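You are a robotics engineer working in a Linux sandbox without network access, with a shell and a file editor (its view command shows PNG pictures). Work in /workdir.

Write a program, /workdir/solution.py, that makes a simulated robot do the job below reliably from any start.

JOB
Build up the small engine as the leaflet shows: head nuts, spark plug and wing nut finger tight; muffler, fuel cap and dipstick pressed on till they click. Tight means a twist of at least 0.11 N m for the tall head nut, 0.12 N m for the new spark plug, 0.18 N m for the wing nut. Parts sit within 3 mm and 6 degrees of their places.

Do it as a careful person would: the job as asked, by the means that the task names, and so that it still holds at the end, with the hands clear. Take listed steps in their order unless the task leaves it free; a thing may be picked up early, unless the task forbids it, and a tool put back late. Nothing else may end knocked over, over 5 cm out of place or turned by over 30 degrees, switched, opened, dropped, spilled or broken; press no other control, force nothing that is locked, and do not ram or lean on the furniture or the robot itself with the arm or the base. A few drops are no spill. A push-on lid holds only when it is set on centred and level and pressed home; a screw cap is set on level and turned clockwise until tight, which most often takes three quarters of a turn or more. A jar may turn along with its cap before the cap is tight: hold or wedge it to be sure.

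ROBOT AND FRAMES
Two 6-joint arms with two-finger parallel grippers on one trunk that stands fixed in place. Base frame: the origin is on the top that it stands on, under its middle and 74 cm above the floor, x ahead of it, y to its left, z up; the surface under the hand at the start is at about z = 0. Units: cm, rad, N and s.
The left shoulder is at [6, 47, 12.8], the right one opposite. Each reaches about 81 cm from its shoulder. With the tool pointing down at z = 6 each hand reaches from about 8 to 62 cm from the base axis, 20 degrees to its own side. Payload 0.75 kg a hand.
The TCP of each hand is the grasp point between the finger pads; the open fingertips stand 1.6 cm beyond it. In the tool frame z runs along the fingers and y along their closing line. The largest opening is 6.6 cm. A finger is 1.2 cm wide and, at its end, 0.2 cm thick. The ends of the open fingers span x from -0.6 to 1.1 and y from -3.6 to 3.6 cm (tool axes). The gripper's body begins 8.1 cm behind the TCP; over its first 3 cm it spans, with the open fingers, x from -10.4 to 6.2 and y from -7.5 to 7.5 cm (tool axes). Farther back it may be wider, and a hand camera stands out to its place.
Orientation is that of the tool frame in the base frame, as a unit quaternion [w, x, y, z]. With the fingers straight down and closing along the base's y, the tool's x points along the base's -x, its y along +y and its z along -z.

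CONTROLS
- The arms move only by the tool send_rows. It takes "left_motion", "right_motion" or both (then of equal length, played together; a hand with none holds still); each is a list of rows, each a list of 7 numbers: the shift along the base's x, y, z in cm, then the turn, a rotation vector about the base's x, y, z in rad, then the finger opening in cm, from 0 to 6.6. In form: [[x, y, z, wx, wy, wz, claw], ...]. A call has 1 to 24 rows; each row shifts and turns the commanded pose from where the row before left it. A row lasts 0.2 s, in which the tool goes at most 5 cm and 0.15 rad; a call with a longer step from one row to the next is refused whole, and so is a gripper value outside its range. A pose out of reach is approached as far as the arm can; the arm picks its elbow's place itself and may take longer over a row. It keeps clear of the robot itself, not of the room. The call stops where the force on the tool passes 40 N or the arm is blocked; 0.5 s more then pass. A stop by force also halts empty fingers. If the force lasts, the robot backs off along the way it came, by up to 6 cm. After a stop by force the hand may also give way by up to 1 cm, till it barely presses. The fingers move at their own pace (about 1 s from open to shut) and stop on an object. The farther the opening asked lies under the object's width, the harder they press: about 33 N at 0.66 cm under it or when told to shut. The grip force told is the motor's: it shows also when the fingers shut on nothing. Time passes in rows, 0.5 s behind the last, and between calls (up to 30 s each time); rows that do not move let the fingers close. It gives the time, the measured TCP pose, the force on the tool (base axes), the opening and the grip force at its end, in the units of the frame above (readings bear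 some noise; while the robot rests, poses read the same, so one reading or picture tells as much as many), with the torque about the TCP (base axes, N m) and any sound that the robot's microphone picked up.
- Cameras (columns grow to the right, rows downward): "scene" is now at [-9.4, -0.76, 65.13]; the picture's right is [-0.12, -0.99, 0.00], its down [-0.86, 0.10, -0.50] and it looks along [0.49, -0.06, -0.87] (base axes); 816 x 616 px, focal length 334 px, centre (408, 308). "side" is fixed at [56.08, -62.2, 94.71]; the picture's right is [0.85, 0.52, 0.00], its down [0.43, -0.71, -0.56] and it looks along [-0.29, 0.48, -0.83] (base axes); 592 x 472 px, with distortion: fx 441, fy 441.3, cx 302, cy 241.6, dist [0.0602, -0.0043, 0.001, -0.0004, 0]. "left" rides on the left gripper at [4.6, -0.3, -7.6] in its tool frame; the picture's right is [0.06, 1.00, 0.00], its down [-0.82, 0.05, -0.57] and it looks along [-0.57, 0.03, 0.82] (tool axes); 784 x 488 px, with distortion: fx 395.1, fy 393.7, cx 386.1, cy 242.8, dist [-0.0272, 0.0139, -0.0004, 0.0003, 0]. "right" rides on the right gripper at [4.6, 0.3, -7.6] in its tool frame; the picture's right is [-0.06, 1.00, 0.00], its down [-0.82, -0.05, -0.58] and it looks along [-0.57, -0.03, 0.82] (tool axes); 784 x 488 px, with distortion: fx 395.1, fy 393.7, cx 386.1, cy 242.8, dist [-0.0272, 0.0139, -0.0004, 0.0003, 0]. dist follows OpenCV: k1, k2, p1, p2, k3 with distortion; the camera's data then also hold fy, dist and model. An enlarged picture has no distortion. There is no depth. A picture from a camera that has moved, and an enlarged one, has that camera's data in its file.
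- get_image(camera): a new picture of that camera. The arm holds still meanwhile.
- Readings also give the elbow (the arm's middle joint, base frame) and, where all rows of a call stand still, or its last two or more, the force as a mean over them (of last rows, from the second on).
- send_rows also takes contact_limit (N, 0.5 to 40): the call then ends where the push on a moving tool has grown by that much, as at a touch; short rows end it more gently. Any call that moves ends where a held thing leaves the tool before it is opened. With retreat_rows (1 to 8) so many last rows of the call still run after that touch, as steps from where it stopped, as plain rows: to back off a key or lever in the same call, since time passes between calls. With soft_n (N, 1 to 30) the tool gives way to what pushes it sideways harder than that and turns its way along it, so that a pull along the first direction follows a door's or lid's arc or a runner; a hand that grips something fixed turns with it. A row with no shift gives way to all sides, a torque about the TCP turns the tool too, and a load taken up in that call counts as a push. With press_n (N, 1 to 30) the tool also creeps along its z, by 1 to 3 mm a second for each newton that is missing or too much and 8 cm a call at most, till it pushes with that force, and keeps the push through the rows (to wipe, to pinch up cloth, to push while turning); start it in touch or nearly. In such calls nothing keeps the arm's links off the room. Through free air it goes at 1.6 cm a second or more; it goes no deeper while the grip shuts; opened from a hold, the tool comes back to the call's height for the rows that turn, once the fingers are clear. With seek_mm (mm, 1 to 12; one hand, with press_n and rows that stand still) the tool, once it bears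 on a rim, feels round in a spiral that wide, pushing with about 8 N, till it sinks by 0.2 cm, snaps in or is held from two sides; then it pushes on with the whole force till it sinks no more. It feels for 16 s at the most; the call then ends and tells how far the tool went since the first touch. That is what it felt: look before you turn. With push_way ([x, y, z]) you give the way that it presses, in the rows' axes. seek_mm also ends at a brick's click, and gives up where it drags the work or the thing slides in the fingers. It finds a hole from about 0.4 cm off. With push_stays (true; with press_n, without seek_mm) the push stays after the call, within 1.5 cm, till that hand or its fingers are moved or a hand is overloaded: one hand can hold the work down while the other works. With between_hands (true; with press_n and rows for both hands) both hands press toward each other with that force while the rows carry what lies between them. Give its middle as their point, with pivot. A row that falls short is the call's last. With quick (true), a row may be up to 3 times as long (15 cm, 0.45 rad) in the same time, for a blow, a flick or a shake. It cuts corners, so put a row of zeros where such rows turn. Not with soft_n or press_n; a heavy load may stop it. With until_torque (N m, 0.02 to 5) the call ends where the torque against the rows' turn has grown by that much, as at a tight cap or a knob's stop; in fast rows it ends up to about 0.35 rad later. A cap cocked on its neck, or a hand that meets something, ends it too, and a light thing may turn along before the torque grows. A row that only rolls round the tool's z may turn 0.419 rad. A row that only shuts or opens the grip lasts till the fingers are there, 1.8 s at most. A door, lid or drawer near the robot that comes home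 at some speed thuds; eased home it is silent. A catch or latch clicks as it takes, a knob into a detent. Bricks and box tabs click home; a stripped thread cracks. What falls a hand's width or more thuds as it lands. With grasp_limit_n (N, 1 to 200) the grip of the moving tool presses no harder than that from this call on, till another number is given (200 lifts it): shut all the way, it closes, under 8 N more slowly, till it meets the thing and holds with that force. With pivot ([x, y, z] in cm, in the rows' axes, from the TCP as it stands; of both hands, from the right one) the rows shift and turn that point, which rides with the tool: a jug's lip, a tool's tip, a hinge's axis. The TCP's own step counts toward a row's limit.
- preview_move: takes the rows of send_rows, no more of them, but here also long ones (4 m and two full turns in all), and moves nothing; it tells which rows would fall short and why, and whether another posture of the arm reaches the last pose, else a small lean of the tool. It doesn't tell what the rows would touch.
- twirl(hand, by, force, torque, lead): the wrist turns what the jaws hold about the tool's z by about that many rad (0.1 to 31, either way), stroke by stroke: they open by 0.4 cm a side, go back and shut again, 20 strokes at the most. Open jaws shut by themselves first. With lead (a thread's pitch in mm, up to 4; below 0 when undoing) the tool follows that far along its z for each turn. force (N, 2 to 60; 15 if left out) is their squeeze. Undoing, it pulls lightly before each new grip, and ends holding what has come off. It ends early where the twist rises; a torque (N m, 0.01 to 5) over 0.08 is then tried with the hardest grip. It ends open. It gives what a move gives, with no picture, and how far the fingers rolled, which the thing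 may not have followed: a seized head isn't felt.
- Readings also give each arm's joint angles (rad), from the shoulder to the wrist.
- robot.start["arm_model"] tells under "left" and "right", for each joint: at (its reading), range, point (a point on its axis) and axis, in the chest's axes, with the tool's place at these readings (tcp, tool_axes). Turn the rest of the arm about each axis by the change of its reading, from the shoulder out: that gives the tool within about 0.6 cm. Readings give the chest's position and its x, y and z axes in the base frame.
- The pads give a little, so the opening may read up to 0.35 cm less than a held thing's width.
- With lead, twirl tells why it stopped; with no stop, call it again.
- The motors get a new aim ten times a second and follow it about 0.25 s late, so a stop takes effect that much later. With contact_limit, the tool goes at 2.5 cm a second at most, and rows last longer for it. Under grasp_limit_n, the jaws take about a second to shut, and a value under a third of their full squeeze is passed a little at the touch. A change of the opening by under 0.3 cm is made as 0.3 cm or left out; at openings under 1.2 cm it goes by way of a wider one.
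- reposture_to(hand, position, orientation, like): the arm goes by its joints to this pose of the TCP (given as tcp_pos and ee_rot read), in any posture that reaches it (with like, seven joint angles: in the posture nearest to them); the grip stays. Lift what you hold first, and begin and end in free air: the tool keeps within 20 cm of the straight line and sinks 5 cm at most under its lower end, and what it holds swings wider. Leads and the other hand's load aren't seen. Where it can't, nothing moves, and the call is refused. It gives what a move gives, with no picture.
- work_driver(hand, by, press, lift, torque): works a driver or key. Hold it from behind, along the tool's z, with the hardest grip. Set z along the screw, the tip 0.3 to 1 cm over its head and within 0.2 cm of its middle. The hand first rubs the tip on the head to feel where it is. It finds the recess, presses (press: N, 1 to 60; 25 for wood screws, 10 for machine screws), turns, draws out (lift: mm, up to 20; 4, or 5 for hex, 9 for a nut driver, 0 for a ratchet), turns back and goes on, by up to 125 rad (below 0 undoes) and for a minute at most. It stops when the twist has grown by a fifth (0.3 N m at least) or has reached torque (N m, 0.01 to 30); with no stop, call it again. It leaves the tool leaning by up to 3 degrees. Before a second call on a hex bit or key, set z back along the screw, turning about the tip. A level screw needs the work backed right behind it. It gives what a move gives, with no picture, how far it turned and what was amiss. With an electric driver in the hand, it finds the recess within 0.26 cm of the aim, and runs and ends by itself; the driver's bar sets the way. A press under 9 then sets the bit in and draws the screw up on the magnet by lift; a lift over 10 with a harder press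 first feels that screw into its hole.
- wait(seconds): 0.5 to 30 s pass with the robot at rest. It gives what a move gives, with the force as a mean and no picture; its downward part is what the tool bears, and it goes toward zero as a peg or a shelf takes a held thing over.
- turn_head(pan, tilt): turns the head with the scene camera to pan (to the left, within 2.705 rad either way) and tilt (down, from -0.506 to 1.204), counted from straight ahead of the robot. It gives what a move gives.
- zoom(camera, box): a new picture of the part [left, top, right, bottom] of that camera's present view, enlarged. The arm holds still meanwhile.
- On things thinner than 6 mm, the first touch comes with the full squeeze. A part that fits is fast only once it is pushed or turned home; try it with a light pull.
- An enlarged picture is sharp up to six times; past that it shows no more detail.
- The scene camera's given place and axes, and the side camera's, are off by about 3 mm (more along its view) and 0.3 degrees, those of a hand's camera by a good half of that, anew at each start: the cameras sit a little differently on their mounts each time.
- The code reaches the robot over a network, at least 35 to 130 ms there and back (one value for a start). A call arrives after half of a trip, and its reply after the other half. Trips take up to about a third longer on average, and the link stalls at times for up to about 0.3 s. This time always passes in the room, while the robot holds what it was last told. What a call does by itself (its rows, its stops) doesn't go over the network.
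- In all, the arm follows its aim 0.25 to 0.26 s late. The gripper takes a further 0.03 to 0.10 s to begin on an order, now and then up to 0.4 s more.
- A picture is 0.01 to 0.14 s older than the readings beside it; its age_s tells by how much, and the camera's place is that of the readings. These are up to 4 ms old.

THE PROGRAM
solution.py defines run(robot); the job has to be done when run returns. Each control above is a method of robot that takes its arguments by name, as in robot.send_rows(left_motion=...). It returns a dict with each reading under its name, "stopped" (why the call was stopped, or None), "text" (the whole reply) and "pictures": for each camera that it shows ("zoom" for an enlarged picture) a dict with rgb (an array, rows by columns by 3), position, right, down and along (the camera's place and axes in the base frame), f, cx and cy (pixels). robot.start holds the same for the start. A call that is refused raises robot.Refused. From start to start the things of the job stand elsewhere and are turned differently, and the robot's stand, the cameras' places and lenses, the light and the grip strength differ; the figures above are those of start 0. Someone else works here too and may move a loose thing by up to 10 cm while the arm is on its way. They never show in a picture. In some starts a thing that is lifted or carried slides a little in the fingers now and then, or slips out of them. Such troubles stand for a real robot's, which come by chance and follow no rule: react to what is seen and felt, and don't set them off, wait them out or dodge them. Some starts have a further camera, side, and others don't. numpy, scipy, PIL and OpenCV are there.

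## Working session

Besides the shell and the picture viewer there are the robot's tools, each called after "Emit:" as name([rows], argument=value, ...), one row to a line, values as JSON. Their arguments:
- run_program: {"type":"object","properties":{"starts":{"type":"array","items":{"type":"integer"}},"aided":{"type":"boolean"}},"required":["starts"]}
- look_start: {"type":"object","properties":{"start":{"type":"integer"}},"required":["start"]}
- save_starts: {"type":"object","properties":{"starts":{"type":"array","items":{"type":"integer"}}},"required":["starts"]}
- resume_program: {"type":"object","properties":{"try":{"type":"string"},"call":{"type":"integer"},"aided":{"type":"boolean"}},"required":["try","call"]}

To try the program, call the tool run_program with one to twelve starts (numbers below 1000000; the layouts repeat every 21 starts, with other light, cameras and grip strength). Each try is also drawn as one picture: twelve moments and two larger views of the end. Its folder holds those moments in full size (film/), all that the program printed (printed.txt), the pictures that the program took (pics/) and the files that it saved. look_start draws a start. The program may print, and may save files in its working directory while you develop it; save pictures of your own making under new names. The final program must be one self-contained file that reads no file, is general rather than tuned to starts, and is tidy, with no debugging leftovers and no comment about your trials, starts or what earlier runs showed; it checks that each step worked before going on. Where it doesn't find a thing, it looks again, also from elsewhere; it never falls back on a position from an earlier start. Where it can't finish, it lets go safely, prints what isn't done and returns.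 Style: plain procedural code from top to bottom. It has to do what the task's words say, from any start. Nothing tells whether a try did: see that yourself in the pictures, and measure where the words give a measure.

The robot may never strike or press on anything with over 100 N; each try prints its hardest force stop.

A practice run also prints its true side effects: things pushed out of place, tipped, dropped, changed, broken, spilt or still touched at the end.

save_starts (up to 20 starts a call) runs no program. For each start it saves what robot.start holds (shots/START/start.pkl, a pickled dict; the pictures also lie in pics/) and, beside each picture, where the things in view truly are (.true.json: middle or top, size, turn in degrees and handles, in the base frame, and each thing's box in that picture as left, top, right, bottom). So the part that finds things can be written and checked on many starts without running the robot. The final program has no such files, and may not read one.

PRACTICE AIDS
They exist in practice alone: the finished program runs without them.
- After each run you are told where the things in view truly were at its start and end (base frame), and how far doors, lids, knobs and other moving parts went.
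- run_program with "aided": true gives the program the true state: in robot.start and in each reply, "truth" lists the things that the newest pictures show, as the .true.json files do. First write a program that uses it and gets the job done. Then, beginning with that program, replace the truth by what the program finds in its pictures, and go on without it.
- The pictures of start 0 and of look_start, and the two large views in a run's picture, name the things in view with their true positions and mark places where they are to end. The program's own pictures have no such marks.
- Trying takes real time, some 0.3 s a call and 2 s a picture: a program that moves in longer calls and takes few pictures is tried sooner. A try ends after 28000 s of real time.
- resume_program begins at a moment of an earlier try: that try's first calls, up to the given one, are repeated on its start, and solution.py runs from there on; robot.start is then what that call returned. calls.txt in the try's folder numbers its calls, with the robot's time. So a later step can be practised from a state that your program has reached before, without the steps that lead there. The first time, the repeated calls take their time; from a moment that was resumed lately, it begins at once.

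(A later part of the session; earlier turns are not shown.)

```bash
cd /workdir && cat src/l_survey.py src/m_job.py
```

```text
# ---------------------------------------------------------------- finding the things on the table

CELL = 0.2


def steep_pixels(view):
    image = level_image(view, 0)
    return np.uint8(norm(np.dstack([cv2.Sobel(image, -1, 1, 0), cv2.Sobel(image, -1, 0, 1)]), axis=-1) > 0.6)


def table_corners(view):
    """The near right and the far left corner of the top in reach; its sides show as long straight edges."""
    x, y = np.mgrid[-1:75:0.5, -70:70:0.5]
    grid = np.dstack([x, y, 0 * x])
    seen = unhidden(hide_behind([view])[0], grid.reshape(-1, 3), 0.5).reshape(x.shape)
    steep = seen * sample(cv2.dilate(steep_pixels(view), np.ones((3, 3))), project(view, grid))
    xs, ys = (values[steep.sum(axis) > 0.7 * seen.sum(axis).clip(40)] for values, axis in ((x[:, 0], 1), (y[0], 0)))
    return np.array([[-1, ys[ys < -40].max(initial=-70) + 0.5], [xs[xs > 55].min(initial=75) - 0.5, ys[ys > 40].min(initial=70) - 0.5]])


def on_table(view, pixels):
    lens = [[view.focal[0], 0, view.centre[0]], [0, view.focal[1], view.centre[1]], [0, 0, 1]]
    rays = cv2.undistortPoints(pixels[:, None].astype(float), np.array(lens), view.dist)[:, 0]
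    rays = np.c_[rays, np.ones(len(rays))] @ view.frame[:3, :3].T
    return view.frame[:3, 3] + rays * (view.frame[2, 3] / np.maximum(-rays[:, 2:], 1e-3))


def blobs_in(view):
    """Clusters of sharp edges that no known thing accounts for, each as points on the table."""
    low, high = world.table
    points = on_table(view, np.vstack([np.argwhere(steep_pixels(view))[:, ::-1], (0, 0)]))[:, :2]
    cells = np.unique(((points[((points > low) & (points < high)).all(1)] - low) / CELL).astype(int), axis=0)
    points = np.c_[low + (cells + 0.5) * CELL, np.zeros(len(cells))]
    seen = unhidden(hide_behind([view])[0], points, 0.5)
    marks = np.zeros(((high - low) / CELL + 1).astype(int), np.uint8)
    marks[tuple(cells[seen].T)] = 1
    labels = cv2.connectedComponents(cv2.dilate(marks, np.ones((4, 4))))[1][tuple(cells.T)] * seen
    blobs = [points[labels == label] for label in np.unique(labels[seen])]
    return sorted((blob for blob in blobs if len(blob) > 7), key=lambda blob: -len(blob))


def circle_round(blob):
    centre = (blob.min(0) + blob.max(0)) / 2
    return centre, norm(blob - centre, axis=1).max()


def resting_poses(name, lean, spin, view, point):
    """The poses in which a thing could rest with some tilt so that its middle is seen at a point of the table."""
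    eye, poses = view.frame[:3, 3], []
    period = 2 * np.pi if lean % 180 else 2 * np.pi / folds_of(name) if folds_of(name) else 0.01
    for yaw in period * spread(period * shape_of(name).size, 0.45, 1, 48):
        frame = shifted(resting_pose(name, np.zeros(2), yaw, lean, spin), UP * STAND_TOP * (name == 'gasket'))
        poses.append(shifted(frame, (point + (eye - point) * middle_of(name, frame)[2] / eye[2]) * [1, 1, 0]))
    return poses


def tint_match(name, frame, view):
    """How well a thing's colour against the table's is that of its kind, from 0 to 1; a glint may make it brighter."""
    shape, colours = shape_of(name), []
    inside = np.argwhere(shape.grid < 0) * shape.step + shape.low
    around = middle_of(name, frame) * [1, 1, 0] + np.c_[polygon(shape.size + 2.5, 60), np.zeros(60)]
    for points in (place(frame, inside[::1 + len(inside) // 300]), around):
        points = points[unhidden(view, points) | (np.arange(len(points)) == 0)]
        colours.append(np.median(sample(level_image(view, 1), project(view, points) / 2), 0))
    (red, green, blue), (bright, ruddy) = colours[0] - colours[1], TINTS[name]
    brighter, redder = (red + green + blue) / 3 - bright, red - (green + blue) / 2 - ruddy
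    glint = max(brighter, 0)
    return np.exp(-0.5 * (brighter / (0.45 + glint)) ** 2 - 0.5 * (redder / (0.15 + 0.25 * ruddy + 0.25 * glint)) ** 2)


def missing():
    names = [name for name, _ in things()]
    return [name for name in TINTS if names.count(name) < (len(KINDS[name].seats) if name in KINDS else 1)]


def look_in_rack(camera):
    """Finds the parts that stand in the rack's holes."""
    names, rack = sorted(set(missing()) & set(RACK_FEET)), world.furniture.get('rack')
    if not names or rack is None:
        return
    view = look(camera, rack[:3, 3] + UP * 5, 12)
    del world.furniture['rack']
    result = search(shape_of('rack'), [rack], hide_behind([view]), resting_freedom('rack', rack, 2, 0.04), 4)
    world.furniture['rack'] = rack = result.frame if result.score > 0.5 and result.count > 150 else rack
    for name in names:
        hide_behind([view])
        starts = [rack @ pose((0, hole, RACK_FEET[name])) for hole in RACK_HOLES]
        result = max((search(shape_of(name), twins(name, start), [view], resting_freedom(name, start, 0.3), 0.5) for start in starts),
                     key=lambda found: found.score * (found.count > 40))
        if result.score > 0.4 and result.count > 40:
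            world.parts.append(new_part(name, result.frame))


def stands_apart(name, frame):
    nearest = min(norm(middle_of(name, frame) - middle_of(*thing)) for thing in things())
    return nearest > 1 and room_around(outer_points(name, frame[None]), 0.0, things())[0] > -0.2


def identify(blob, view):
    """Fits the missing things to a blob and notes the one that matches, if any."""
    (point, radius), eye, best = circle_round(blob), view.frame[:3, 3], (0.35, None, None)
    for name in missing():
        shape, failures = shape_of(name), sum(name == wrong and norm((spot - point)[:2]) < 3 for wrong, spot in world.ruled_out)
        if not 0.3 < shape.size / radius < 2.2 or failures > 1:
            continue
        for lean, spin in KINDS[name].poses if name in KINDS else [UPRIGHT]:
            starts, reach = resting_poses(name, lean, spin, view, point), max(abs(radius - shape.size), 1.0) + max(0.25 * shape.size, 0.3)
            result = search(shape, starts, [view], resting_freedom(name, starts[-1], reach, 0.04), reach, 3, 500)
            if result.score > 0.42 and result.count > 0.6 * len(own_edges(shape, result.frame, eye, 500)) and stands_apart(name, result.frame):
                covered = hidden_by_shape(bulk_of(name), result.frame, blob, eye, 0.3).mean()
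                best = max(best, (result.score * covered ** 0.5 * tint_match(name, result.frame, view), name, result.frame), key=lambda option: option[0])
    _, name, frame = best
    if name == 'rack':
        world.furniture['rack'] = frame
        look_in_rack(view.camera)
    elif name:
        world.parts.append(new_part(name, frame))
        note_stand(world.parts[-1])
    return name is not None


def find_with(camera):
    """Looks for what is missing; gives the view and the middles of the blobs that stay unexplained."""
    whole, unexplained = look(camera), []
    if 'rack' in world.furniture and in_picture(whole, project(whole, world.furniture['rack'][:3, 3])):
        look_in_rack(camera)
    for rough in blobs_in(whole):
        point, radius = circle_round(rough)
        if missing() and unhidden(hide_behind([whole])[0], rough, 0.5).sum() > 7:
            view, found = look(camera, point, max(radius + 3, 7)), True
            while found:
                found = False
                for blob in blobs_in(view):
                    centre = circle_round(blob)[0]
                    if not found and norm(blob - point, axis=1).min() < radius + 0.5 and all(norm(centre - spot) > 0.7 for spot in unexplained):
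                        found = identify(blob, view)
                        unexplained += [centre] * (not found and len(blob) > 30)
    return hide_behind([whole])[0], unexplained


def well_shown(view, spots, farthest):
    pixels = project(view, spots)
    shown = (np.abs(pixels / view.size - 0.5) < 0.43).all(1) & (norm(spots - view.frame[:3, 3], axis=1) < farthest)
    shown[shown] = unhidden(view, spots[shown] + UP * 0.8, 1.2)
    return shown


def best_lookout(spots, weights):
    """The hand and the posture that show most of some spots on the table."""
    best, order = (0, None, None), np.searchsorted(np.cumsum(weights), spread(12, 1) * weights.sum())
    for hand, target, swing, lean in product(HANDS, spots[np.unique(order)], (-0.7, 0, 0.7), (-0.3, 0.15, 0.6)):
        joints = backward(hand, viewing_pose(hand, target, 20, swing, lean, 0))
        if posture_cost(joints) < 1 and path_room(hand, joints[None])[0] > 2:
            view = lens_view(hand, forward(hand, joints) @ world.arms[hand].mount)
            gain = weights @ well_shown(hide_behind([hide_behind_robot(view, hand, {hand: joints})])[0], spots, 45)
            if gain > best[0] and clears_base(hand, joints[None], 6.6):
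                best = gain, hand, joints
    return best[1:]


def find_leaflet():
    """The leaflet stands in the arms' way, and its pictures aren't to be taken for parts."""
    view, results = hide_behind([look('scene')])[0], []
    for y in range(-45, 46, 15):
        starts = [pose((50, y, 0), about_z(yaw * DEG)) for yaw in range(-20, 21, 5)]
        results.append(search(shape_of('leaflet'), starts, [view], freedom((55, y, 10), [6, 6, 0.1], [0.002, 0.002, 0.1]), 10, 3, 600))
    best = max(results, key=lambda result: result.score * (result.count > 100))
    if best.score > 0.42:
        world.furniture['leaflet'] = best.frame
    world.table = table_corners(view)


def survey():
    """Finds all loose things anew: with the head camera, then with the hands' where that one can't see."""
    world.parts = [part for part in world.parts if part.seated]
    for hand in HANDS:
        park(hand)
    if 'gasket' in missing():
        world.furniture.pop('stand', None)
    (x0, y0), (x1, y1) = world.table
    spots = np.mgrid[x0:x1:1.5, y0:y1:1.5, :1].reshape(3, -1).T
    spots = spots[room_around(spots[:, None] + UP * 0.3, 0.0, things()) > 0.7]
    view, unexplained = find_with('scene')
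    weights = np.where(well_shown(view, spots, 130), 0.02, 1.0)
    for spot in unexplained:
        weights[norm(spots - spot, axis=1) < 2] = 4
    for _ in range(10):
        hand, joints = best_lookout(spots, weights) if missing() else (None, None)
        if hand is None:
            break
        park(other(hand))
        travel(hand, joints, 6.6)
        weights[well_shown(find_with(hand)[0], spots, 45)] *= 0.1


# ---------------------------------------------------------------- the job

def look_at_seat(part):
    """Brings a hand's camera to a part's seat; gives the hand."""
    point, options = middle_of(part.name, world.engine @ part.seat), []
    for hand, distance, swing, lean in product(HANDS, (8, 11, 14), (-0.5, 0, 0.5), (0.15, 0.4)):
        joints = backward(hand, viewing_pose(hand, point, distance, swing, lean, 0))
        tight = arm_room(hand, joints[None], 6.6, things())[0] < 1.5
        options.append((posture_cost(joints) + 0.01 * norm(point - SHOULDER[hand]) + 0.1 * distance + 100 * tight, hand, joints))
    _, hand, joints = min(options, key=lambda option: option[0])
    park(other(hand), watching=True)
    travel(hand, joints, 6.6)
    return hand


def height_on_seat(part, hand):
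    """How high a part stands over its place, as the hand sees it from where it is or from a better place."""
    height = sight_seated(part, hand)
    if height is None:
        height = sight_seated(part, look_at_seat(part))
    if height is None:
        lose(part, 'is not on its place')
    return height


def part_for(name, seat):
    """The part that is on this seat already, else the handiest loose one; one that is nowhere may have fallen into place."""
    for searched in (False, True):
        parts = [part for part in world.parts if part.name == name and (part.seat is seat or not part.seated)]
        for part in parts:
            part.seat = seat
        if len(parts) > 1:
            return min(parts, key=lambda part: -1 if part.seated else plan_move(part, goals_on_engine(name, seat)).cost)
        if parts:
            return parts[0]
        if not searched:
            survey()
    part, world.ruled_out = new_part(name, world.engine @ seat), []
    part.seat, part.seated = seat, True
    world.parts.append(part)
    height_on_seat(part, look_at_seat(part))
    return part


def fit_on(name, seat):
    """Sets a part on its seat, fastens it and checks that it is down."""
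    kind, part = KINDS[name], part_for(name, seat)
    height = height_on_seat(part, look_at_seat(part) if part.seated else bring(part))
    if height > kind.stop + 0.35 and not kind.top:
        height = height_on_seat(part, bring(part))
    if kind.thread:
        height = height_on_seat(part, screw_down(part))
    if kind.top and (not world.clicked if kind.stop else height > 0.2):
        height = height_on_seat(part, press_home(part))
    if kind.top and kind.stop and not world.clicked:
        raise Trouble(f'the {name} has not clicked')
    if height > 0.25 + 0.3 * world.clicked:
        raise Trouble(f'the {name} stands too high')
    world.tried, world.clicked = [], False


def set_aside(part):
    """Sets a held part on a free spot of the table."""
    table = goals_on_table(part, goals_on_engine(part.name, part.seat))
    table.costs, opening = table.costs.clip(max=10), width_now(part.hand) + 1
    puts = put_options(table, part.hand, inverse(part.in_hand), opening)
    costs = with_room(part.hand, puts, [opening], things([part]))
    if np.isfinite(costs).any():
        put_down(part, puts.tools[costs.argmin()], table.frames[puts.index[costs.argmin()]])
    else:
        put_down(part, world.tried[-1], part.frame)


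def clear_hands():
    """Empties the hands safely and takes them out of the way."""
    for hand in HANDS:
        part = held_by(hand)
        if part and width_now(hand) > 0.2:
            set_aside(part)
        elif part:
            world.parts = [kept for kept in world.parts if kept is not part]
        if world.arms[hand].opening < width_now(hand) - 0.2:
            set_fingers(hand, width_now(hand) + 0.8)
        park(hand)


def persist(action, *arguments):
    """Does a step, starting over with clear hands after any trouble; tells whether it got done."""
    for attempt in range(8):
        try:
            if attempt:
                clear_hands()
            action(*arguments)
            return True
        except (Trouble, world.robot.Refused) as trouble:
            print(f'trouble: {trouble}')
    return False


def get_ready():
    find_engine()
    find_leaflet()
    for hand in HANDS:
        calibrate_arm(hand)
    survey()


def run(robot):
    begin(robot)
    steps = [(name, seat) for name, kind in KINDS.items() for seat in kind.seats]
    if persist(get_ready):
        while steps and persist(fit_on, *steps[0]):
            steps.pop(0)
    persist(clear_hands)
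    print('not done: ' + ', '.join(name for name, _ in steps) if steps else 'the engine is built')
```

```bash
cd /workdir && cat src/k_handling.py
```

```text
# ---------------------------------------------------------------- seeing a part from close by

FINE = [0.2, 0.15, 0.1, 0.07, 0.05, 0.04]


def new_part(name, frame):
    return SimpleNamespace(name=name, frame=frame, hand=None, in_hand=None, seat=None, seated=False)


def lose(part, why):
    world.parts = [kept for kept in world.parts if kept is not part]
    raise Trouble(f'the {part.name} {why}')


def doubt(part, why, hand=None):
    """Gives up a part that may have moved or have been mistaken, unless a hand finds it anew; a spot that fails twice is ruled out."""
    world.parts = [kept for kept in world.parts if kept is not part]
    if hand:
        find_with(hand)
    if part.name in missing():
        world.ruled_out.append((part.name, middle_of(part.name, part.frame)))
    raise Trouble(f'the {part.name} {why}')


def middle_of(name, frame):
    return place(frame, shape_of(name).middle)


def folds_of(name):
    return KINDS[name].folds if name in KINDS else 2


def twins(name, frame):
    """A pose and, of a hexagon, the one turned on by half a face."""
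    return [frame @ spin for spin in SPINS[:1 + 2 * (folds_of(name) == 6):2]]


def lookalikes(name, frame):
    """Ways to rest that are easily taken for this one: a plate turned by quarters or off its stand, a part tipped or turned over."""
    spot = middle_of(name, frame)[:2]
    if folds_of(name) == 1:
        steps = (0, STAND_TOP * np.sign(STAND_TOP / 2 - frame[2, 3]))[:1 + (name == 'gasket')]
        return [shifted(frame @ spin, UP * step) for step in steps for spin in SPINS[::6]][1:]
    if folds_of(name) == 2 and tilt(frame) > 0.5:
        return [resting_pose(name, spot, heading(frame[:3, 2]), lean, spin) for lean, spin in KINDS[name].poses if lean]
    if abs(frame[2, 2]) > 0.9 and {UPRIGHT, UPSIDE_DOWN} <= set(KINDS[name].poses):
        return [resting_pose(name, spot, heading(frame[:3, 1]), 180 * (frame[2, 2] > 0), 0)]
    return []


def resting_freedom(name, frame, reach, height=0.15):
    lying = tilt(frame) > 0.5
    turns = [0.1 if lying and folds_of(name) == 2 else 0.012, 0.012, min(0.3 * reach, 0.2) * bool(lying or folds_of(name))]
    return freedom(middle_of(name, frame), [reach, reach, height], turns, about_z(heading(frame[:3, 2])))


def sight_part(part, start, views, reach):
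    """Fits a part that stands about in some views, the newest first; tells whether it is there."""
    hide_behind(views, [part])
    results = [search(shape_of(part.name), twins(part.name, frame), views, resting_freedom(part.name, frame, reach * 0.6), reach)
               for frame in [start] + lookalikes(part.name, start) * (not part.seated)]
    result = max(results, key=lambda found: evidence(found, 0.05 * (found is results[0])))
    if result.score < 0.4 or result.count <= 20:
        return False
    part.frame = result.frame
    note_stand(part)
    return True


def note_stand(part):
    if part.name == 'gasket' and abs(part.frame[2, 3] - STAND_TOP) < 0.6:
        world.furniture['stand'] = shifted(part.frame, -UP * part.frame[2, 3])


def sight_held(part, views):
    """Fits a part in the fingers. It likely sits as before, but it may have slid."""
    hide_behind(views, [part])
    tool, shape = tool_now(part.hand), shape_of(part.name)
    before, pivot, axes = tool @ part.in_hand, place(tool, UP * 1.1), tool[:3, :3]
    free = freedom(pivot, [0.06, 0.07, 0.06], [0.03, 0.03, 0.03], axes)
    result = max((fit(shape, start, views, free, FINE) for start in twins(part.name, before)), key=lambda found: found.score)
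    swings = [(0, angle, 0) for angle in (0, -0.1, 0.1, -0.2, 0.2, -0.3, 0.3)] + [(0, 0, angle) for angle in (-0.15, 0.15, -0.3, 0.3)]
    starts = [start for swing in swings for start in twins(part.name, turned(before, axes @ swing, pivot))]
    slid = search(shape, starts, views, freedom(pivot, [0.3, 0.08, 0.3], [0.04, 0.1, 0.06], axes), 1.0, 2)
    if slid.score > result.score + 0.08 + 0.1 * (result.score > 0.5) and slid.count > 0.4 * result.count and evidence(slid) > evidence(result):
        result = slid
    if result.score < 0.3 or result.count < 15 or width_now(part.hand) < 0.2:
        raise Trouble(f'the {part.name} is not in the hand')
    part.in_hand = inverse(tool) @ result.frame


def views_round(part, hand):
    """Views of a part's seat from the working hand, the idle hand and the head, and the seat's pose in them."""
    park(other(hand), watching=True)
    views = [look(hand)]
    engine = sight_engine(views[0])
    engine = world.engine if engine is None else engine
    for camera in (other(hand), 'scene'):
        view = look(camera, place(engine, (*part.seat[:2, 3], DECK + 1)), 9)
        result = fit_engine(view, 0.25)
        if result is not None:
            view.frame = engine @ inverse(result.frame) @ view.frame
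            views.append(view)
    return views, engine @ part.seat


def sight_seated(part, hand):
    """Fits a part on or above its seat; gives its height, or None if it isn't there."""
    kind, shape = KINDS[part.name], shape_of(part.name)
    views, seat = views_round(part, hand)
    seat, turns = unspun(part.name, seat, part.frame), np.arange(36 // kind.folds if kind.folds > 1 else 1) * 10 * DEG
    play = 0.12 if part.name in ('element', 'strainer') else 0.04
    free = freedom(middle_of(part.name, seat), [play, play, 0.4], [0.015, 0.015, 0.15 if kind.folds > 1 else 0.01])
    starts = [shifted(seat, UP * height) @ pose(rotation=about_z(angle)) for height in np.arange(0, kind.entry + 0.3, 0.4) for angle in turns]
    result = search(shape, starts, hide_behind(views, [part]), free, 0.3, 3)
    if result.score < 0.35 or result.count < 15:
        return None
    part.frame = result.frame
    return place(inverse(seat), result.frame[:3, 3])[2]


# ---------------------------------------------------------------- taking and putting

NUDGES = [(0, 0), (0, 0), (0.1, 0), (-0.1, 0), (0, 0.1), (0, -0.1)]


def unspun(name, target, frame):
    """The target, turned about its axis as the frame is, if the part's spin makes no difference."""
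    if KINDS[name].folds == 1:
        return target
    rotation = (inverse(target) @ frame)[:3, :3]
    return target @ pose(rotation=about_z(np.arctan2(rotation[1, 0] - rotation[0, 1], rotation[0, 0] + rotation[1, 1])))


def carried_along(name, before, after):
    """The least motion that takes a part from one pose to another."""
    return (after if KINDS[name].folds == 2 else unspun(name, after, before)) @ inverse(before)


def tool_for(part, target, like):
    """The tool's pose, nearest to another one, that brings the held part to a target."""
    return unspun(part.name, target, like @ part.in_hand) @ inverse(part.in_hand)


def take(part, plan):
    """Picks a part up; if it lies so that the plan no longer serves, tells so and leaves it."""
    hand, grasp, arm, start = plan.hand, plan.grasp, world.arms[plan.hand], part.frame
    park(other(hand))
    world.tried.append(plan.pick)
    travel(hand, backward(hand, backed(plan.pick, 5.5)), min(open_width(grasp) + 0.5, 6.6))
    views = []
    for back in (2.8, 0.8, 0):
        views.insert(0, look(hand))
        if not sight_part(part, start, views, 1.5):
            world.tried.pop()
            doubt(part, 'is not where it was', hand)
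        seen = part.frame
        drift = UP * wrapped(np.diff(outer_points(part.name, np.array([start, seen]))[..., 2].min(1)), STAND_TOP)
        part.frame = shifted(seen, -drift)
        pick = carried_along(part.name, start, part.frame) @ plan.pick
        pick = shifted(pick, UP * max(-over_table(pick, open_width(grasp)), 0))
        if norm(difference(plan.pick, pick)[2:] * [0.25, 1, 1, 1]) > 0.2:
            world.tried.pop()
            return False
        if back > 1 and arm_room(hand, backward(hand, line(backed(pick, 4), pick, 4)), open_width(grasp), things([part])).min() < -0.1:
            return False
        pick = shifted(pick, drift)
        arm.opening = open_width(grasp)
        glide(hand, backed(pick, back), 0.8, back > 1)
        settle(hand, backed(pick, back), 0.06 if grasp.sink else 0.1, UP * TIP)
    if grasp.sink:
        pick = backed(pick, -grasp.sink)
        set_fingers(hand, 0, grasp_limit_n=3)
        glide(hand, pick, 0.15, False)
    if (tool_now(hand) - pick)[2, 3] > 0.35 + grasp.sink / 3:
        raise Trouble(f'the fingers do not get down to the {part.name}')
    set_fingers(hand, 0, grasp_limit_n=KINDS[part.name].squeeze)
    tool, lift = tool_now(hand), lift_of(part)
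    part.hand, part.in_hand, part.seated = hand, inverse(tool) @ seen, False
    part.in_hand[1, 3] -= place(part.in_hand, grasp.at)[1]
    glide(hand, shifted(tool, UP * lift), 0.5, False)
    sight_held(part, [look(hand)])
    return True


def height_over(part, seat):
    return place(inverse(seat), (tool_now(part.hand) @ part.in_hand)[:3, 3])[2]


def lower_into(part, put, lowest):
    """Brings the held part over its seat and down to a height above it; where it catches, tries again close by."""
    hand, kind = part.hand, KINDS[part.name]
    travel(hand, backward(hand, tool_for(part, shifted(world.engine @ part.seat, UP * (kind.entry + 1.5)), put)))
    for attempt, nudge in enumerate(NUDGES):
        for above in (0.8, 0.25)[attempt > 0:]:
            views, seat = views_round(part, hand)
            sight_held(part, views)
            target = shifted(seat, (*nudge, 0))
            settle(hand, tool_for(part, shifted(target, UP * (kind.entry + above)), put), 0.04 + 0.1 * above, part.in_hand[:3, 3])
        for height in sorted({max(kind.entry - 0.7, lowest), lowest}, reverse=True):
            goal, foot = tool_for(part, shifted(target, UP * height), put), part.in_hand[:3, 3]
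            highest = max(height, kind.stop) + min(0.35, (kind.entry - kind.stop) / 2)
            glide(hand, goal, 0.25, False)
            if height_over(part, seat) > highest or kind.folds == 1 and norm((place(tool_now(hand), foot) - place(goal, foot))[:2]) > 0.1:
                settle(hand, goal, 0.12, foot)
            if height_over(part, seat) > highest:
                break
        else:
            return shifted(seat, UP * kind.stop)
        glide(hand, tool_for(part, shifted(target, UP * (kind.entry + 0.8)), put), 0.5, False)
    raise Trouble(f'the {part.name} does not go in')


def let_go(part, frame):
    hand = part.hand
    frame = unspun(part.name, frame, tool_now(hand) @ part.in_hand)
    set_fingers(hand, width_now(hand) + 0.3 + KINDS[part.name].spread)
    part.hand, part.frame = None, frame
    if width_now(hand) < world.arms[hand].opening - 0.4:  # a finger has caught on something
        glide(hand, shifted(tool_now(hand), UP * 0.7), 0.15, False)
    glide(hand, backed(tool_now(hand), 3.5), 0.7)


def put_down(part, put, target):
    """Sets the held part on the table."""
    hand = part.hand
    travel(hand, backward(hand, tool_for(part, shifted(target, UP * 3), put)))
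    glide(hand, tool_for(part, shifted(target, UP * 0.5), put), 0.6)
    down = tool_for(part, shifted(target, -UP * 0.15), put)
    glide(hand, shifted(down, UP * max(-over_table(down, width_now(hand) + 1), 0)), 0.2, False)
    let_go(part, shifted(target, -UP * 0.1))
    if 0.5 < tilt(target) < 1:
        part.frame = resting_pose(part.name, (middle_of(part.name, target) - 2 * target[:3, 2])[:2], 0, *UPRIGHT)


def bring(part):
    """Takes a part, by way of the table if it lies awkwardly, and sets it on its seat; gives the hand that did it."""
    for _ in range(6):
        goals = goals_on_engine(part.name, part.seat)
        plan = plan_move(part, goals)
        if plan.cost > 4.0:
            table = goals_on_table(part, goals)
            first = plan_move(part, table, odd_grasps(part))
            if first.cost + 1 < plan.cost:
                if take(part, first):
                    put_down(part, first.put, table.frames[first.goal])
                continue
        if np.isfinite(plan.cost) and take(part, plan):
            frame, part.seated = lower_into(part, plan.put, goals.heights[plan.goal]), True
            let_go(part, frame)
            return plan.hand
    doubt(part, 'cannot be taken')


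# ---------------------------------------------------------------- screwing and pressing

def twist_now(hand):
    """The torque against a clockwise turn, the wrist's friction included."""
    return -np.dot(world.reading[hand + '_wrist_torque'], tool_now(hand)[:3, 2])


def roll(hand, angle, opening, joints=None, **limits):
    """Sets the fingers and turns the last joint alone, the others resting at some angles; tells if it got through."""
    arm, count = world.arms[hand], int(abs(angle) / 0.41) + 1
    aim = arm.aim if joints is None else np.r_[aim_for(hand, joints)[:5], arm.aim[5]]
    rows = rows_through(hand, [aim], arm.opening) * (joints is not None) + [([0.0] * 6 + [opening], aim)] * (opening != arm.opening)
    row = [0.0] * 3 + (forward(hand, aim)[:3, 2] * angle / count).tolist() + [opening]
    arm.opening = opening
    return send(hand, rows + [(row, aim + angle * np.eye(6)[5])] * count, **limits)


def from_above(part, hold, opening, lean_cost, sweep):
    """The hand and the pose for a grip along a part's axis, leaning no more than the reach asks."""
    point, options = place(part.frame, hold.at), []
    for hand, lean in product(HANDS, np.array([0, 2, 3, 4, 5, 6.5, 10, 15, 22]) * DEG):
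        axis = np.cross(UP, unit((SHOULDER[hand] - point) * [1, 1, 0]))
        tools = np.array([turned(frame @ gripping(hold), axis * lean, point) for frame in part.frame @ SPINS[::24 // (KINDS[part.name].folds or 8)]])
        costs, joints = visit_costs(hand, tools[:, None])
        room = arm_room(hand, joints[:, 0], opening, things([part]))
        costs += lean_cost * lean * (1 + 6 * lean) + 12 * (0.58 - joints[:, 0, 2]).clip(0)
        costs += np.where((room.min() if sweep else room) > 0, 0, 10) + 0.1 * np.abs(joints[:, 0, 5] + sweep)
        options.append((costs.min(), hand, tools[costs.argmin()]))
    cost, hand, tool = min(options, key=lambda option: option[0])
    if cost > 10:
        raise Trouble(f'the {part.name} is out of reach')
    return hand, tool


def hover_over(part, hand, tool, opening):
    """Goes to just above a pose at a part on its seat and looks; gives the corrected pose and the part's height."""
    start, kind = part.frame, KINDS[part.name]
    park(other(hand), watching=True)
    travel(hand, raised(hand, backward(hand, tool), 2.6), opening)
    height = sight_seated(part, hand)
    if height is None:
        lose(part, 'is not on its place')
    spin = heading((inverse(start) @ part.frame)[:3, 0]) * bool(kind.folds)
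    spin = wrapped(spin, 2 * np.pi / (kind.folds or 1))
    return shifted(tool, part.frame[:3, 3] - start[:3, 3]) @ pose(rotation=about_z(-spin)), height


def wrist_friction(hand):
    opening, rest, twists = world.arms[hand].opening, sunk(hand, 0.15), []
    for angle in (0.15, -0.15):
        roll(hand, angle, opening, rest, grasp_limit_n=200)
        twists.append(twist_now(hand))
    return np.clip((twists[0] - twists[1]) / 2, 0.07, 0.2)


def screw_down(part):
    """Turns a part down its thread until it is tight: in long strokes at first, then feeling the twist step by step."""
    kind = KINDS[part.name]
    thread, face, lead = kind.thread, 2 * np.pi / kind.folds, kind.thread.pitch / (2 * np.pi)
    opening, end = thread.hold.width + 0.75, (face * (5.4 // face) + thread.play) / 2
    hand, tool = from_above(part, thread.hold, opening, 25, end)
    arm, (tool, first) = world.arms[hand], hover_over(part, hand, tool, opening)
    glide(hand, backed(tool, 1.2), 0.6)
    settle(hand, tool, 0.07, UP)
    friction, twist, wary, play = wrist_friction(hand), 0.0, 0, thread.play
    height = kind.stop if first > kind.stop - 0.25 else first
    while twist < thread.twist and height > -0.4:
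        rest = None
        if arm.aim[5] > end - 0.05 and twist < 0.1 or arm.aim[5] > 2.9:
            rest, play = backward(hand, shifted(tool, UP * (max(height, 0) - first))), thread.play
            roll(hand, -face * ((arm.aim[5] + end + 0.1 - play) // face) - play, opening, rest)
            settle(hand, forward(hand, np.r_[rest[:5], joints_now(hand)[5]]), 0.2, UP)
        before, free = joints_now(hand)[5], min(end - arm.aim[5], (height - 0.08) / lead + play)
        if free > 0.5 and wary <= 0 and twist < 0.1:
            wary = 0 if roll(hand, free, thread.shut, rest, until_torque=0.16) else 2
        else:
            roll(hand, 0.08 if twist > 0.1 or wary == 2 else 0.15 if thread.play else 0.3, thread.shut, rest)
            wary -= 1
        done = max(joints_now(hand)[5] - before, 0.05)
        twist, height, play = twist_now(hand) - friction, height - max(done - play, 0) * lead, max(play - done, 0)
        if width_now(hand) < 1.0:
            twist, height = 0.0, -1.0
    jammed = height > 0.2 or norm((place(tool_now(hand), UP) - place(tool, UP))[:2]) > 0.45
    roll(hand, -thread.play / 2, opening + 0.3)
    glide(hand, forward(hand, raised(hand, joints_now(hand), 2.8)), 0.7)
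    if twist < thread.twist or jammed:
        raise Trouble(f'the {part.name} does not get tight')
    return hand


def press_home(part):
    """Pushes a part down with the shut fingers, harder and harder, until it clicks; a valve only until it is down."""
    kind = KINDS[part.name]
    hand, tool = from_above(part, grip(kind.top, 0, TIP), 0.0, 3, 0)
    tool, height = hover_over(part, hand, tool, 2.0)
    set_fingers(hand, 0, grasp_limit_n=200)
    settle(hand, shifted(tool, UP * 0.3), 0.1, UP * TIP)
    for force in (10, 17, 24, 30):
        reply = ask('send_rows', **{hand + '_motion': [[0.0] * 7] * 10}, press_n=force, push_way=[0, 0, -1])
        if world.clicked or reply['stopped'] or tool_now(hand)[2, 3] < tool[2, 3] - height - (0.8 if kind.stop else 0):
            break
    retake(hand)
    travel(hand, raised(hand, joints_now(hand), 3.5), 2.0)
    return hand
```

```bash
cd /workdir && cat src/h_motion.py src/g_world.py
```

```text
# ---------------------------------------------------------------- keeping clear

JOINT_LOW = np.array([-2.9, -1.6, 0.42, -2.6, 0.22, -3.0])
JOINT_HIGH = np.array([2.9, 1.19, 3.02, 2.6, 2.14, 3.0])
REST_POSTURE = np.array([0, -0.75, 1.95, 0, 1.85, 0])
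FAR = 5.0


def in_range(joints):
    return ((joints > JOINT_LOW) & (joints < JOINT_HIGH)).all(-1)


def room_around(centres, radii, obstacles):
    """The least distance of each set of balls (sets, balls, 3) from the robot's posts and the obstacles."""
    x, y, z = np.moveaxis(centres, -1, 0)
    room, low, high = np.full(z.shape, FAR), centres.min((0, 1)), centres.max((0, 1))
    for (px, py), half, top in POSTS:
        if (low[:2] - half - FAR < (px, py)).all() and (high[:2] + half + FAR > (px, py)).all():
            dx, dy = np.abs(x - px), np.abs(y - py)
            room = np.minimum(room, np.maximum(np.max([dx, dy, (dx + dy) / np.sqrt(2)], 0) - half, z - top))
    for name, frame in obstacles:
        bulk = bulk_of(name)
        corners = box_corners(bulk, frame)
        first, last = corners.min(0), corners.max(0)
        if (first < high).all() and (last > low).all():
            near = (z < last[2]) & (x > first[0]) & (x < last[0]) & (y > first[1]) & (y < last[1])
            distance = distance_to(bulk, place(inverse(frame), centres[near]))
            room[near] = np.minimum(room[near], np.where(distance < bulk.margin - 1e-3, distance, FAR))
    return (room - radii).min(1)


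def arm_room(hand, joints, opening, obstacles):
    """How far the hand and the forearm stay from the obstacles in each of some postures."""
    elbow, wrist, tool = arm_links(hand, joints)
    balls = hand_balls(opening)
    forearm = wrist[:, None] + (elbow - wrist)[:, None] * np.linspace(0, 0.6, 6)[:, None]
    return np.minimum(room_around(place(tool, balls[:, :3]), balls[:, 3], obstacles), room_around(forearm, 3.5, obstacles) * 2)


def over_table(tools, opening):
    """The height of the hand's lowest point."""
    balls = hand_balls(opening)
    return (tools[..., 2, :3] @ balls[:, :3].T - balls[:, 3]).min(-1) + tools[..., 2, 3] + 0.05


def outer_points(name, frames):
    points = bulk_of(name).creases[:, :3]
    return place(frames, points[::1 + len(points) // 150])


def held_by(hand):
    return next((part for part in world.parts if part.hand == hand), None)


def path_room(hand, path):
    """How far the arm and its load stay from everything else in each of some postures."""
    part, tools = held_by(hand), forward(hand, path)
    opening, obstacles = world.arms[hand].opening if part is None else width_now(hand), things([part])
    rooms = [arm_room(hand, path, opening, obstacles), over_table(tools, opening) + 0.1]
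    if part is not None:
        points = outer_points(part.name, tools @ part.in_hand)
        rooms += [room_around(points, 0.0, obstacles), points[..., 2].min(1) + 0.1]
    return np.min(rooms, 0)


# ---------------------------------------------------------------- moving

def dead_band(hand, joints):
    """The middle and half width of the band by which each joint trails its aim, from weight and friction."""
    elbow, wrist, tool = arm_links(hand, joints)
    outward = np.array([np.cos(joints[0]), np.sin(joints[0]), 0])
    elbow, wrist, tip = (np.array([elbow, wrist, tool[:3, 3]]) - SHOULDER[hand]) @ outward
    shoulder_load, elbow_load = 0.081 * elbow + 0.084 * wrist + 0.03 * tip, 0.084 * wrist + 0.03 * tip - 0.114 * elbow
    return (1e-3 * np.array([0, -2.7 * shoulder_load, -3.2 * elbow_load, 0, -0.5, 0]),
            1e-3 * np.array([4.5, max(2.0 * abs(shoulder_load), 4), 2.1 * abs(elbow_load), 3.3, 1.5, 3.5]))


def aim_for(hand, joints, ways=0):
    middle, half = dead_band(hand, joints)
    return joints - joint_errors(hand) + middle + ways * half + world.arms[hand].bias


def set_aim(hand, aim):
    """Sends the arm to an aim close by. Going by the joints leaves no doubt about where the aim is; rows serve otherwise."""
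    arm, target = world.arms[hand], shifted(forward(hand, aim), -stand_error(hand))
    try:
        reply = ask('reposture_to', hand=hand, position=target[:3, 3].tolist(), like=world.reading[hand + '_joint angles'],
                    orientation=np.roll(Rotation.from_matrix(target[:3, :3]).as_quat(), 1).tolist())
    except world.robot.Refused:
        reply = ask('send_rows', **{hand + '_motion': [row for row, _ in rows_through(hand, [aim], arm.opening)]})
    arm.aim = aim
    return not reply['stopped']


def retake(hand):
    """Sets the aim, which is unknown after a stop, to where the arm stands."""
    arm = world.arms[hand]
    arm.aim, arm.bias = joints_now(hand) - joint_errors(hand), np.zeros(6)
    set_aim(hand, aim_for(hand, joints_now(hand)))


def rows_through(hand, aims, opening):
    """Rows that lead the aim through these joint angles, each with the aim at its end."""
    rows, last = [], world.arms[hand].aim
    for aim in aims:
        step = difference(forward(hand, last), forward(hand, aim))
        count = int(max(norm(step[:3]) / 4.7, norm(step[3:]) / 0.143)) + 1
        ends = np.linspace(last, aim, count + 1)
        tools = forward(hand, ends)
        rows += [([*difference(a, b).tolist(), float(opening)], end) for a, b, end in zip(tools, tools[1:], ends[1:])]
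        last = aim
    return rows


def aims_along(hand, path):
    """The aims for a path of true joint angles, leading every joint by its friction."""
    anchor, ways, aims = joints_now(hand), np.zeros(6), []
    for joints in path:
        moving = np.abs(joints - anchor) > 7e-4
        ways, anchor = np.where(moving, np.sign(joints - anchor), ways), np.where(moving, joints, anchor)
        aims.append(aim_for(hand, joints, ways))
    return aims


def note_lag(hand, joints):
    """Learns by how much the arm fell short of a posture in free air."""
    arm, lag = world.arms[hand], np.clip(joints - joints_now(hand), -0.02, 0.02)
    arm.bias = np.clip(arm.bias + lag * np.clip(np.abs(lag) * 100, 0.3, 0.9), -0.03, 0.03)


def send(hand, rows, **limits):
    """Plays rows, each given with the aim at its end; tells if it got through."""
    for first in range(0, len(rows), 24):
        batch = rows[first:first + 24]
        reply = ask('send_rows', **{hand + '_motion': [row for row, _ in batch]}, **limits)
        world.arms[hand].aim = batch[-1][1]
        if reply['stopped'] or any('out of reach' in key for key in reply):
            retake(hand)
            return False
    return True


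def play(hand, path, free=True):
    """Moves through true joint angles, a row each; tells if it got through."""
    done = send(hand, rows_through(hand, aims_along(hand, path), world.arms[hand].opening))
    if done and free:
        note_lag(hand, path[-1])
    return done


def sunk(hand, depth):
    return backward(hand, shifted(tool_now(hand), -UP * depth))


def set_fingers(hand, opening, **limits):
    """Sets the fingers. The aim first gives up its lead, or the arm would creep on meanwhile."""
    arm, rest = world.arms[hand], aim_for(hand, sunk(hand, 0.08))
    rows = rows_through(hand, [rest], arm.opening)
    arm.opening = float(np.clip(opening, 0, 6.6))
    send(hand, rows + [([0.0] * 6 + [arm.opening], rest)] * 2, **limits)


def line(start, end, count):
    step = difference(start, end)
    return np.array([pose(start[:3, 3] + share * step[:3], turn(share * step[3:]) @ start[:3, :3])
                     for share in np.arange(1, count + 1) / count])


def glide(hand, target, pace=1.0, free=True):
    """Moves the tool along a straight line, by so many cm a row."""
    start = tool_now(hand)
    step = difference(start, target)
    path = backward(hand, line(start, target, int(max(norm(step[:3]), 15 * norm(step[3:])) / pace) + 1))
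    if np.abs(np.diff(np.vstack([joints_now(hand), path]), axis=0)).max() > 0.6:
        raise Trouble('the wrist is at its limit')
    return play(hand, path, free)


def settle(hand, target, tolerance=0.05, point=(0, 0, 0)):
    """Corrects the pose till a point of the tool is within tolerance of its place, or just clear of what lies under it."""
    arm, bias = world.arms[hand], world.arms[hand].bias
    if np.abs(backward(hand, target) - joints_now(hand)).max() > 0.1 and not glide(hand, target):
        raise Trouble('the arm was held up')
    for _ in range(7):
        now = tool_now(hand)
        miss = place(now, point) - place(target, point)
        if miss[2] > 0 and world.reading[hand + '_ft_force'][2] > 13:
            target, arm.bias = shifted(target, UP * (miss[2] + 0.03)), bias
        elif norm(miss) < tolerance and norm(difference(now, target)[3:]) < 0.012:
            break
        joints = backward(hand, target)
        if not set_aim(hand, aims_along(hand, [joints])[0]):
            retake(hand)
            raise Trouble('the arm was held up')
        note_lag(hand, joints)


def raised(hand, joints, height):
    """The posture with the hand that much higher. As far as the reach asks, the wrist is drawn in and the hand leans out."""
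    _, wrist, tool = arm_links(hand, joints)
    offset = wrist + UP * height - SHOULDER[hand]
    widest = np.sqrt(max(max(57.0, norm(wrist - SHOULDER[hand])) ** 2 - offset[2] ** 2, 1))
    outward, excess = unit(offset * [1, 1, 0]), max(norm(offset[:2]) - widest, 0)
    leaning = turned(tool, np.cross(outward, UP) * min(excess / HAND, 0.15) * (tool[2, 2] < -0.9), wrist)
    return np.clip(backward(hand, shifted(leaning, UP * height - outward * excess)), JOINT_LOW, JOINT_HIGH)


def rows_along(hand, corners):
    """Postures, a row each, along a path with corners; slow near its ends and corners."""
    path = []
    for start, end in zip(corners, corners[1:]):
        tools = forward(hand, np.linspace(start, end, 7))
        steps = np.array([difference(a, b) for a, b in zip(tools, tools[1:])])
        count = int(6 * max(norm(steps[:, :3], axis=1).max() / 3.6, norm(steps[:, 3:], axis=1).max() / 0.115)) + 2
        speeds = np.r_[0.5, np.ones(count - 2), 0.4]
        path += list(start + (np.cumsum(speeds) / speeds.sum())[:, None] * (end - start)) * bool(np.abs(end - start).max() > 1e-6)
    return np.array(path or corners[-1:])


def stops_near(hand, joints):
    """Postures by which the hand may leave a tight place."""
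    tool = forward(hand, joints)
    inward = unit(SHOULDER[hand] - tool[:3, 3]) * [5, 5, 0]
    back, drawn = backward(hand, np.array([backed(tool, 4), shifted(tool, inward + UP * 5)])).clip(JOINT_LOW, JOINT_HIGH)
    lifted = [raised(hand, base, height) for base in (joints, back, drawn) for height in (4, 9, 16, 26)]
    return [back, drawn] + lifted + [base + swing * np.eye(6)[0] for base in lifted[1::8] for swing in (-0.25, 0.25)]


def free_way(hand, start, goal):
    """The corners of the shortest way that keeps clear of everything."""
    stops = np.array([start, goal, REST_POSTURE, *stops_near(hand, start), *stops_near(hand, goal)])
    places, end_rooms = forward(hand, stops)[:, :3, 3], path_room(hand, stops[:2])
    lengths = 2 + np.maximum(norm(places - places[:, None], axis=-1) / 3.6, norm(stops - stops[:, None], axis=-1) / 0.115)
    safe = {}
    while True:
        before, route = dijkstra(lengths, indices=1, return_predecessors=True)[1], [0]
        while route[-1] != 1:
            route.append(before[route[-1]])
        legs = {tuple(sorted(leg)) for leg in zip(route, route[1:])}
        if legs <= set(safe):
            break
        for a, b in legs - set(safe):
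            path = np.linspace(stops[a], stops[b], int(2 * lengths[a, b]))
            room, from_ends = path_room(hand, path), norm(forward(hand, path)[:, None, :3, 3] - places[:2], axis=-1)
            wanted = np.minimum(end_rooms - 0.2 + 0.2 * from_ends, 1.8).min(1)
            safe[a, b] = (room > np.minimum(wanted - 0.3, 0.5)).all()
            lengths[a, b] = lengths[b, a] = lengths[a, b] + 20 * (wanted - room).clip(0).max() + 500 * (not safe[a, b])
    if not all(safe[leg] for leg in legs):
        raise Trouble('there is no free way')
    return stops[route]


def travel(hand, goal, opening=None):
    """Goes to a posture by a free way, and sets the fingers as soon as there is room for that."""
    arm, before = world.arms[hand], world.arms[hand].opening
    after = arm.opening = opening or before
    path = rows_along(hand, free_way(hand, joints_now(hand), goal))
    cramped = np.argmax(path_room(hand, path[:10]) > 0.4) if abs(after - before) > 0.3 else 0
    for leg, width in ((path[:cramped], before), (path[cramped:], after)):
        arm.opening = width
        if len(leg) and not play(hand, leg):
            raise Trouble('the arm was held up')


def park(hand, watching=False):
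    """Takes an arm out of the way, with its camera on the engine if it is to watch."""
    posture = REST_POSTURE + watching * np.array([heading(world.engine[:3, 3] - SHOULDER[hand]), 0, 0, 0, -0.5, 0])
    if np.abs(joints_now(hand) - posture).max() > 0.1:
        travel(hand, posture, 6.6)


def clears_base(hand, path, opening):
    """Whether the robot lets the hand come as near to the arm's own base as in these postures, with a little to spare."""
    tools = forward(hand, path)
    inward = (SHOULDER[hand] - tools[:, :3, 3]) * [1, 1, 0]
    if norm(inward, axis=1).min() > 30:
        return True
    closer = [aim_for(hand, joints) for joints in backward(hand, shifted(tools, 0.5 * unit(inward)))]
    tools = forward(hand, np.vstack([np.linspace(world.arms[hand].aim, raised(hand, closer[0], 20), 6), closer]))
    rows = [[*difference(a, b).tolist(), min(opening + 0.5, 6.6)] for a, b in zip(tools, tools[1:])]
    return 'fall short' not in ask('preview_move', **{hand + '_motion': rows})['text']


# ---------------------------------------------------------------- what is known of the robot and the room

class Trouble(Exception):
    """Something didn't go as planned."""


def ask(control, **arguments):
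    reply = getattr(world.robot, control)(**arguments)
    if 'time_s' in reply:
        world.reading, world.clicked = reply, world.clicked or 'snap' in str(reply.get('heard'))
    return reply


def read_tool(hand):
    return pose(world.reading[hand + '_tcp_pos'], Rotation.from_quat(np.roll(world.reading[hand + '_ee_rot'], -1)).as_matrix())


def read_joints(hand, read):
    return backward(hand, shifted(read, stand_error(hand)))


def joints_now(hand):
    return read_joints(hand, read_tool(hand)) + joint_errors(hand)


def tool_now(hand):
    return forward(hand, joints_now(hand))


def width_now(hand):
    return world.reading[hand + '_gripper_width']


def engine_pose(errors):
    return pose(errors[:3], about_z(errors[3]))


def camera_pose(camera, read, errors):
    """Where a camera truly is when its pose reads so."""
    errors = errors[FIRST_ERROR[camera]:]
    if camera in HANDS:
        mount = world.arms[camera].mount
        tool = forward(camera, read_joints(camera, read @ inverse(mount)) + errors[:6])
        read, errors = shifted(tool, errors[6:9] - stand_error(camera)) @ mount, errors[9:]
    return read @ pose(errors[:3], turn(errors[3:6]))


def sighting_misfit(sighting, errors):
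    expected = inverse(camera_pose(sighting.camera, sighting.read, errors)) @ engine_pose(errors)
    change = inverse(sighting.seen) @ expected
    return sighting.weight @ np.r_[place(change, UP * DECK) - UP * DECK, turn_vector(change[:3, :3])]


def calibrate():
    """Finds the errors of the readings that best explain all sightings of the engine."""
    for _ in range(2):
        normal, pull = np.diag(ERROR_SPREADS ** -2), -world.errors / ERROR_SPREADS ** 2
        for sighting in world.sightings:
            first = FIRST_ERROR[sighting.camera]
            used = np.r_[:4, first:first + (15 if sighting.camera in HANDS else 6)]
            misfit = sighting_misfit(sighting, world.errors)
            if sighting.rates is None or len(world.sightings) < 12:
                sighting.rates = np.array([(sighting_misfit(sighting, world.errors + 1e-5 * step) - misfit) / 1e-5
                                           for step in np.eye(len(pull))[used]])
            trust = 1 / (1 + sighting.settled * (misfit @ misfit) / 30)
            normal[np.ix_(used, used)] += trust * sighting.rates @ sighting.rates.T
            pull[used] -= trust * sighting.rates @ misfit
        world.errors = world.errors + np.linalg.solve(normal, pull)
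    world.engine = engine_pose(world.errors)


def things(without=()):
    """The name and pose of everything that stands about or is held."""
    found = [('engine', world.engine), *world.furniture.items()]
    for part in world.parts:
        if part.frame is not None and not any(part is left_out for left_out in without):
            found.append((part.name, tool_now(part.hand) @ part.in_hand if part.hand else part.frame))
    return found


def lens_view(camera, frame):
    """What a camera would show from a pose, without the picture."""
    return SimpleNamespace(**{**vars(world.lenses[camera]), 'frame': frame, 'hulls': [], 'things': []})


def hide_behind_robot(view, camera, postures):
    """Tells a view what of the robot stands in its way; of a camera's own arm, only the fingers do."""
    pieces = [(corners, 0.3) for corners in POST_CORNERS[1:]]
    for hand, joints in postures.items():
        elbow, wrist, tool = arm_links(hand, joints)
        corners = [place(tool, piece) for piece in hand_pieces(width_now(hand))]
        corners += [link_corners(elbow, wrist, 3.2), link_corners(SHOULDER[hand], elbow, 4.5)]
        pieces += [(piece, 0.12) for piece in corners[:6]] + [(piece, 0.3) for piece in corners[6:] if hand != camera]
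    view.hulls = [hull_planes(corners, margin) for corners, margin in pieces if shows_in(view, corners)]
    return view


def look(camera, at=None, half=12.0):
    """A new view, enlarged round a point if one is given."""
    if at is None:
        picture = ask('get_image', camera=camera)['pictures'][camera]
    else:
        whole = lens_view(camera, tool_now(camera) @ world.arms[camera].mount if camera in HANDS else world.lenses[camera].frame)
        size = whole.size / np.clip(whole.size[1] / (2 * half * pixels_per_cm(whole, at)), 1.2, 6)
        corner = np.clip(project(whole, at) - size / 2, 0, whole.size - size)
        picture = ask('zoom', camera=camera, box=[int(v) for v in (*corner, *(corner + size))])['pictures']['zoom']
    view = make_view(picture)
    view.camera, view.read = camera, view.frame
    view.frame = camera_pose(camera, view.read, world.errors)
    return hide_behind_robot(view, camera, {hand: joints_now(hand) for hand in HANDS})


def hide_behind(views, without=(), engine=True):
    """Tells the views which things may stand in the way of the one sought."""
    for view in views:
        view.things = [(bulk_of(name), frame) for name, frame in things(without)[not engine:]
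                       if shows_in(view, box_corners(shape_of(name), frame))]
    return views


def fit_engine(view, reach):
    """The engine as a view shows it, if it does; it may be so far from where it is thought to be."""
    hide_behind([view], engine=False)
    free = freedom(place(world.engine, UP * DECK), [0.6 * reach] * 3, [reach * (0.025 if view.camera in HANDS else 0.008)] * 3)
    starts = [turned(world.engine, view.frame[:3, 2] * angle, free.pivot) for angle in np.arange(-int(reach / 2), int(reach / 2) + 1) * 0.04]
    result = search(shape_of('engine'), starts, [view], free, reach) if reach > 0.5 else \
        fit(shape_of('engine'), world.engine, [view], free, [0.3, 0.2, 0.15, 0.1, 0.07, 0.05])
    return result if result.score > 0.38 and result.count > 120 else None


def sight_engine(view, reach=0.25):
    """Learns from a view of the engine, and gives the engine's pose as that view shows it."""
    result = fit_engine(view, reach)
    if result is None:
        return None
    spread = np.kron(np.eye(2), result.frame[:3, :3].T) @ result.free.twists
    doubt = spread @ np.linalg.inv(result.information - 0.999 * np.eye(6)) @ spread.T + np.diag([0.02] * 3 + [0.1 * DEG] * 3) ** 2
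    seen = inverse(view.frame) @ result.frame
    world.sightings.append(SimpleNamespace(camera=view.camera, read=view.read, seen=seen, rates=None, settled=reach <= 0.5,
                                           weight=np.linalg.cholesky(np.linalg.inv(doubt)).T))
    calibrate()
    view.frame = camera_pose(view.camera, view.read, world.errors)
    return view.frame @ seen
```

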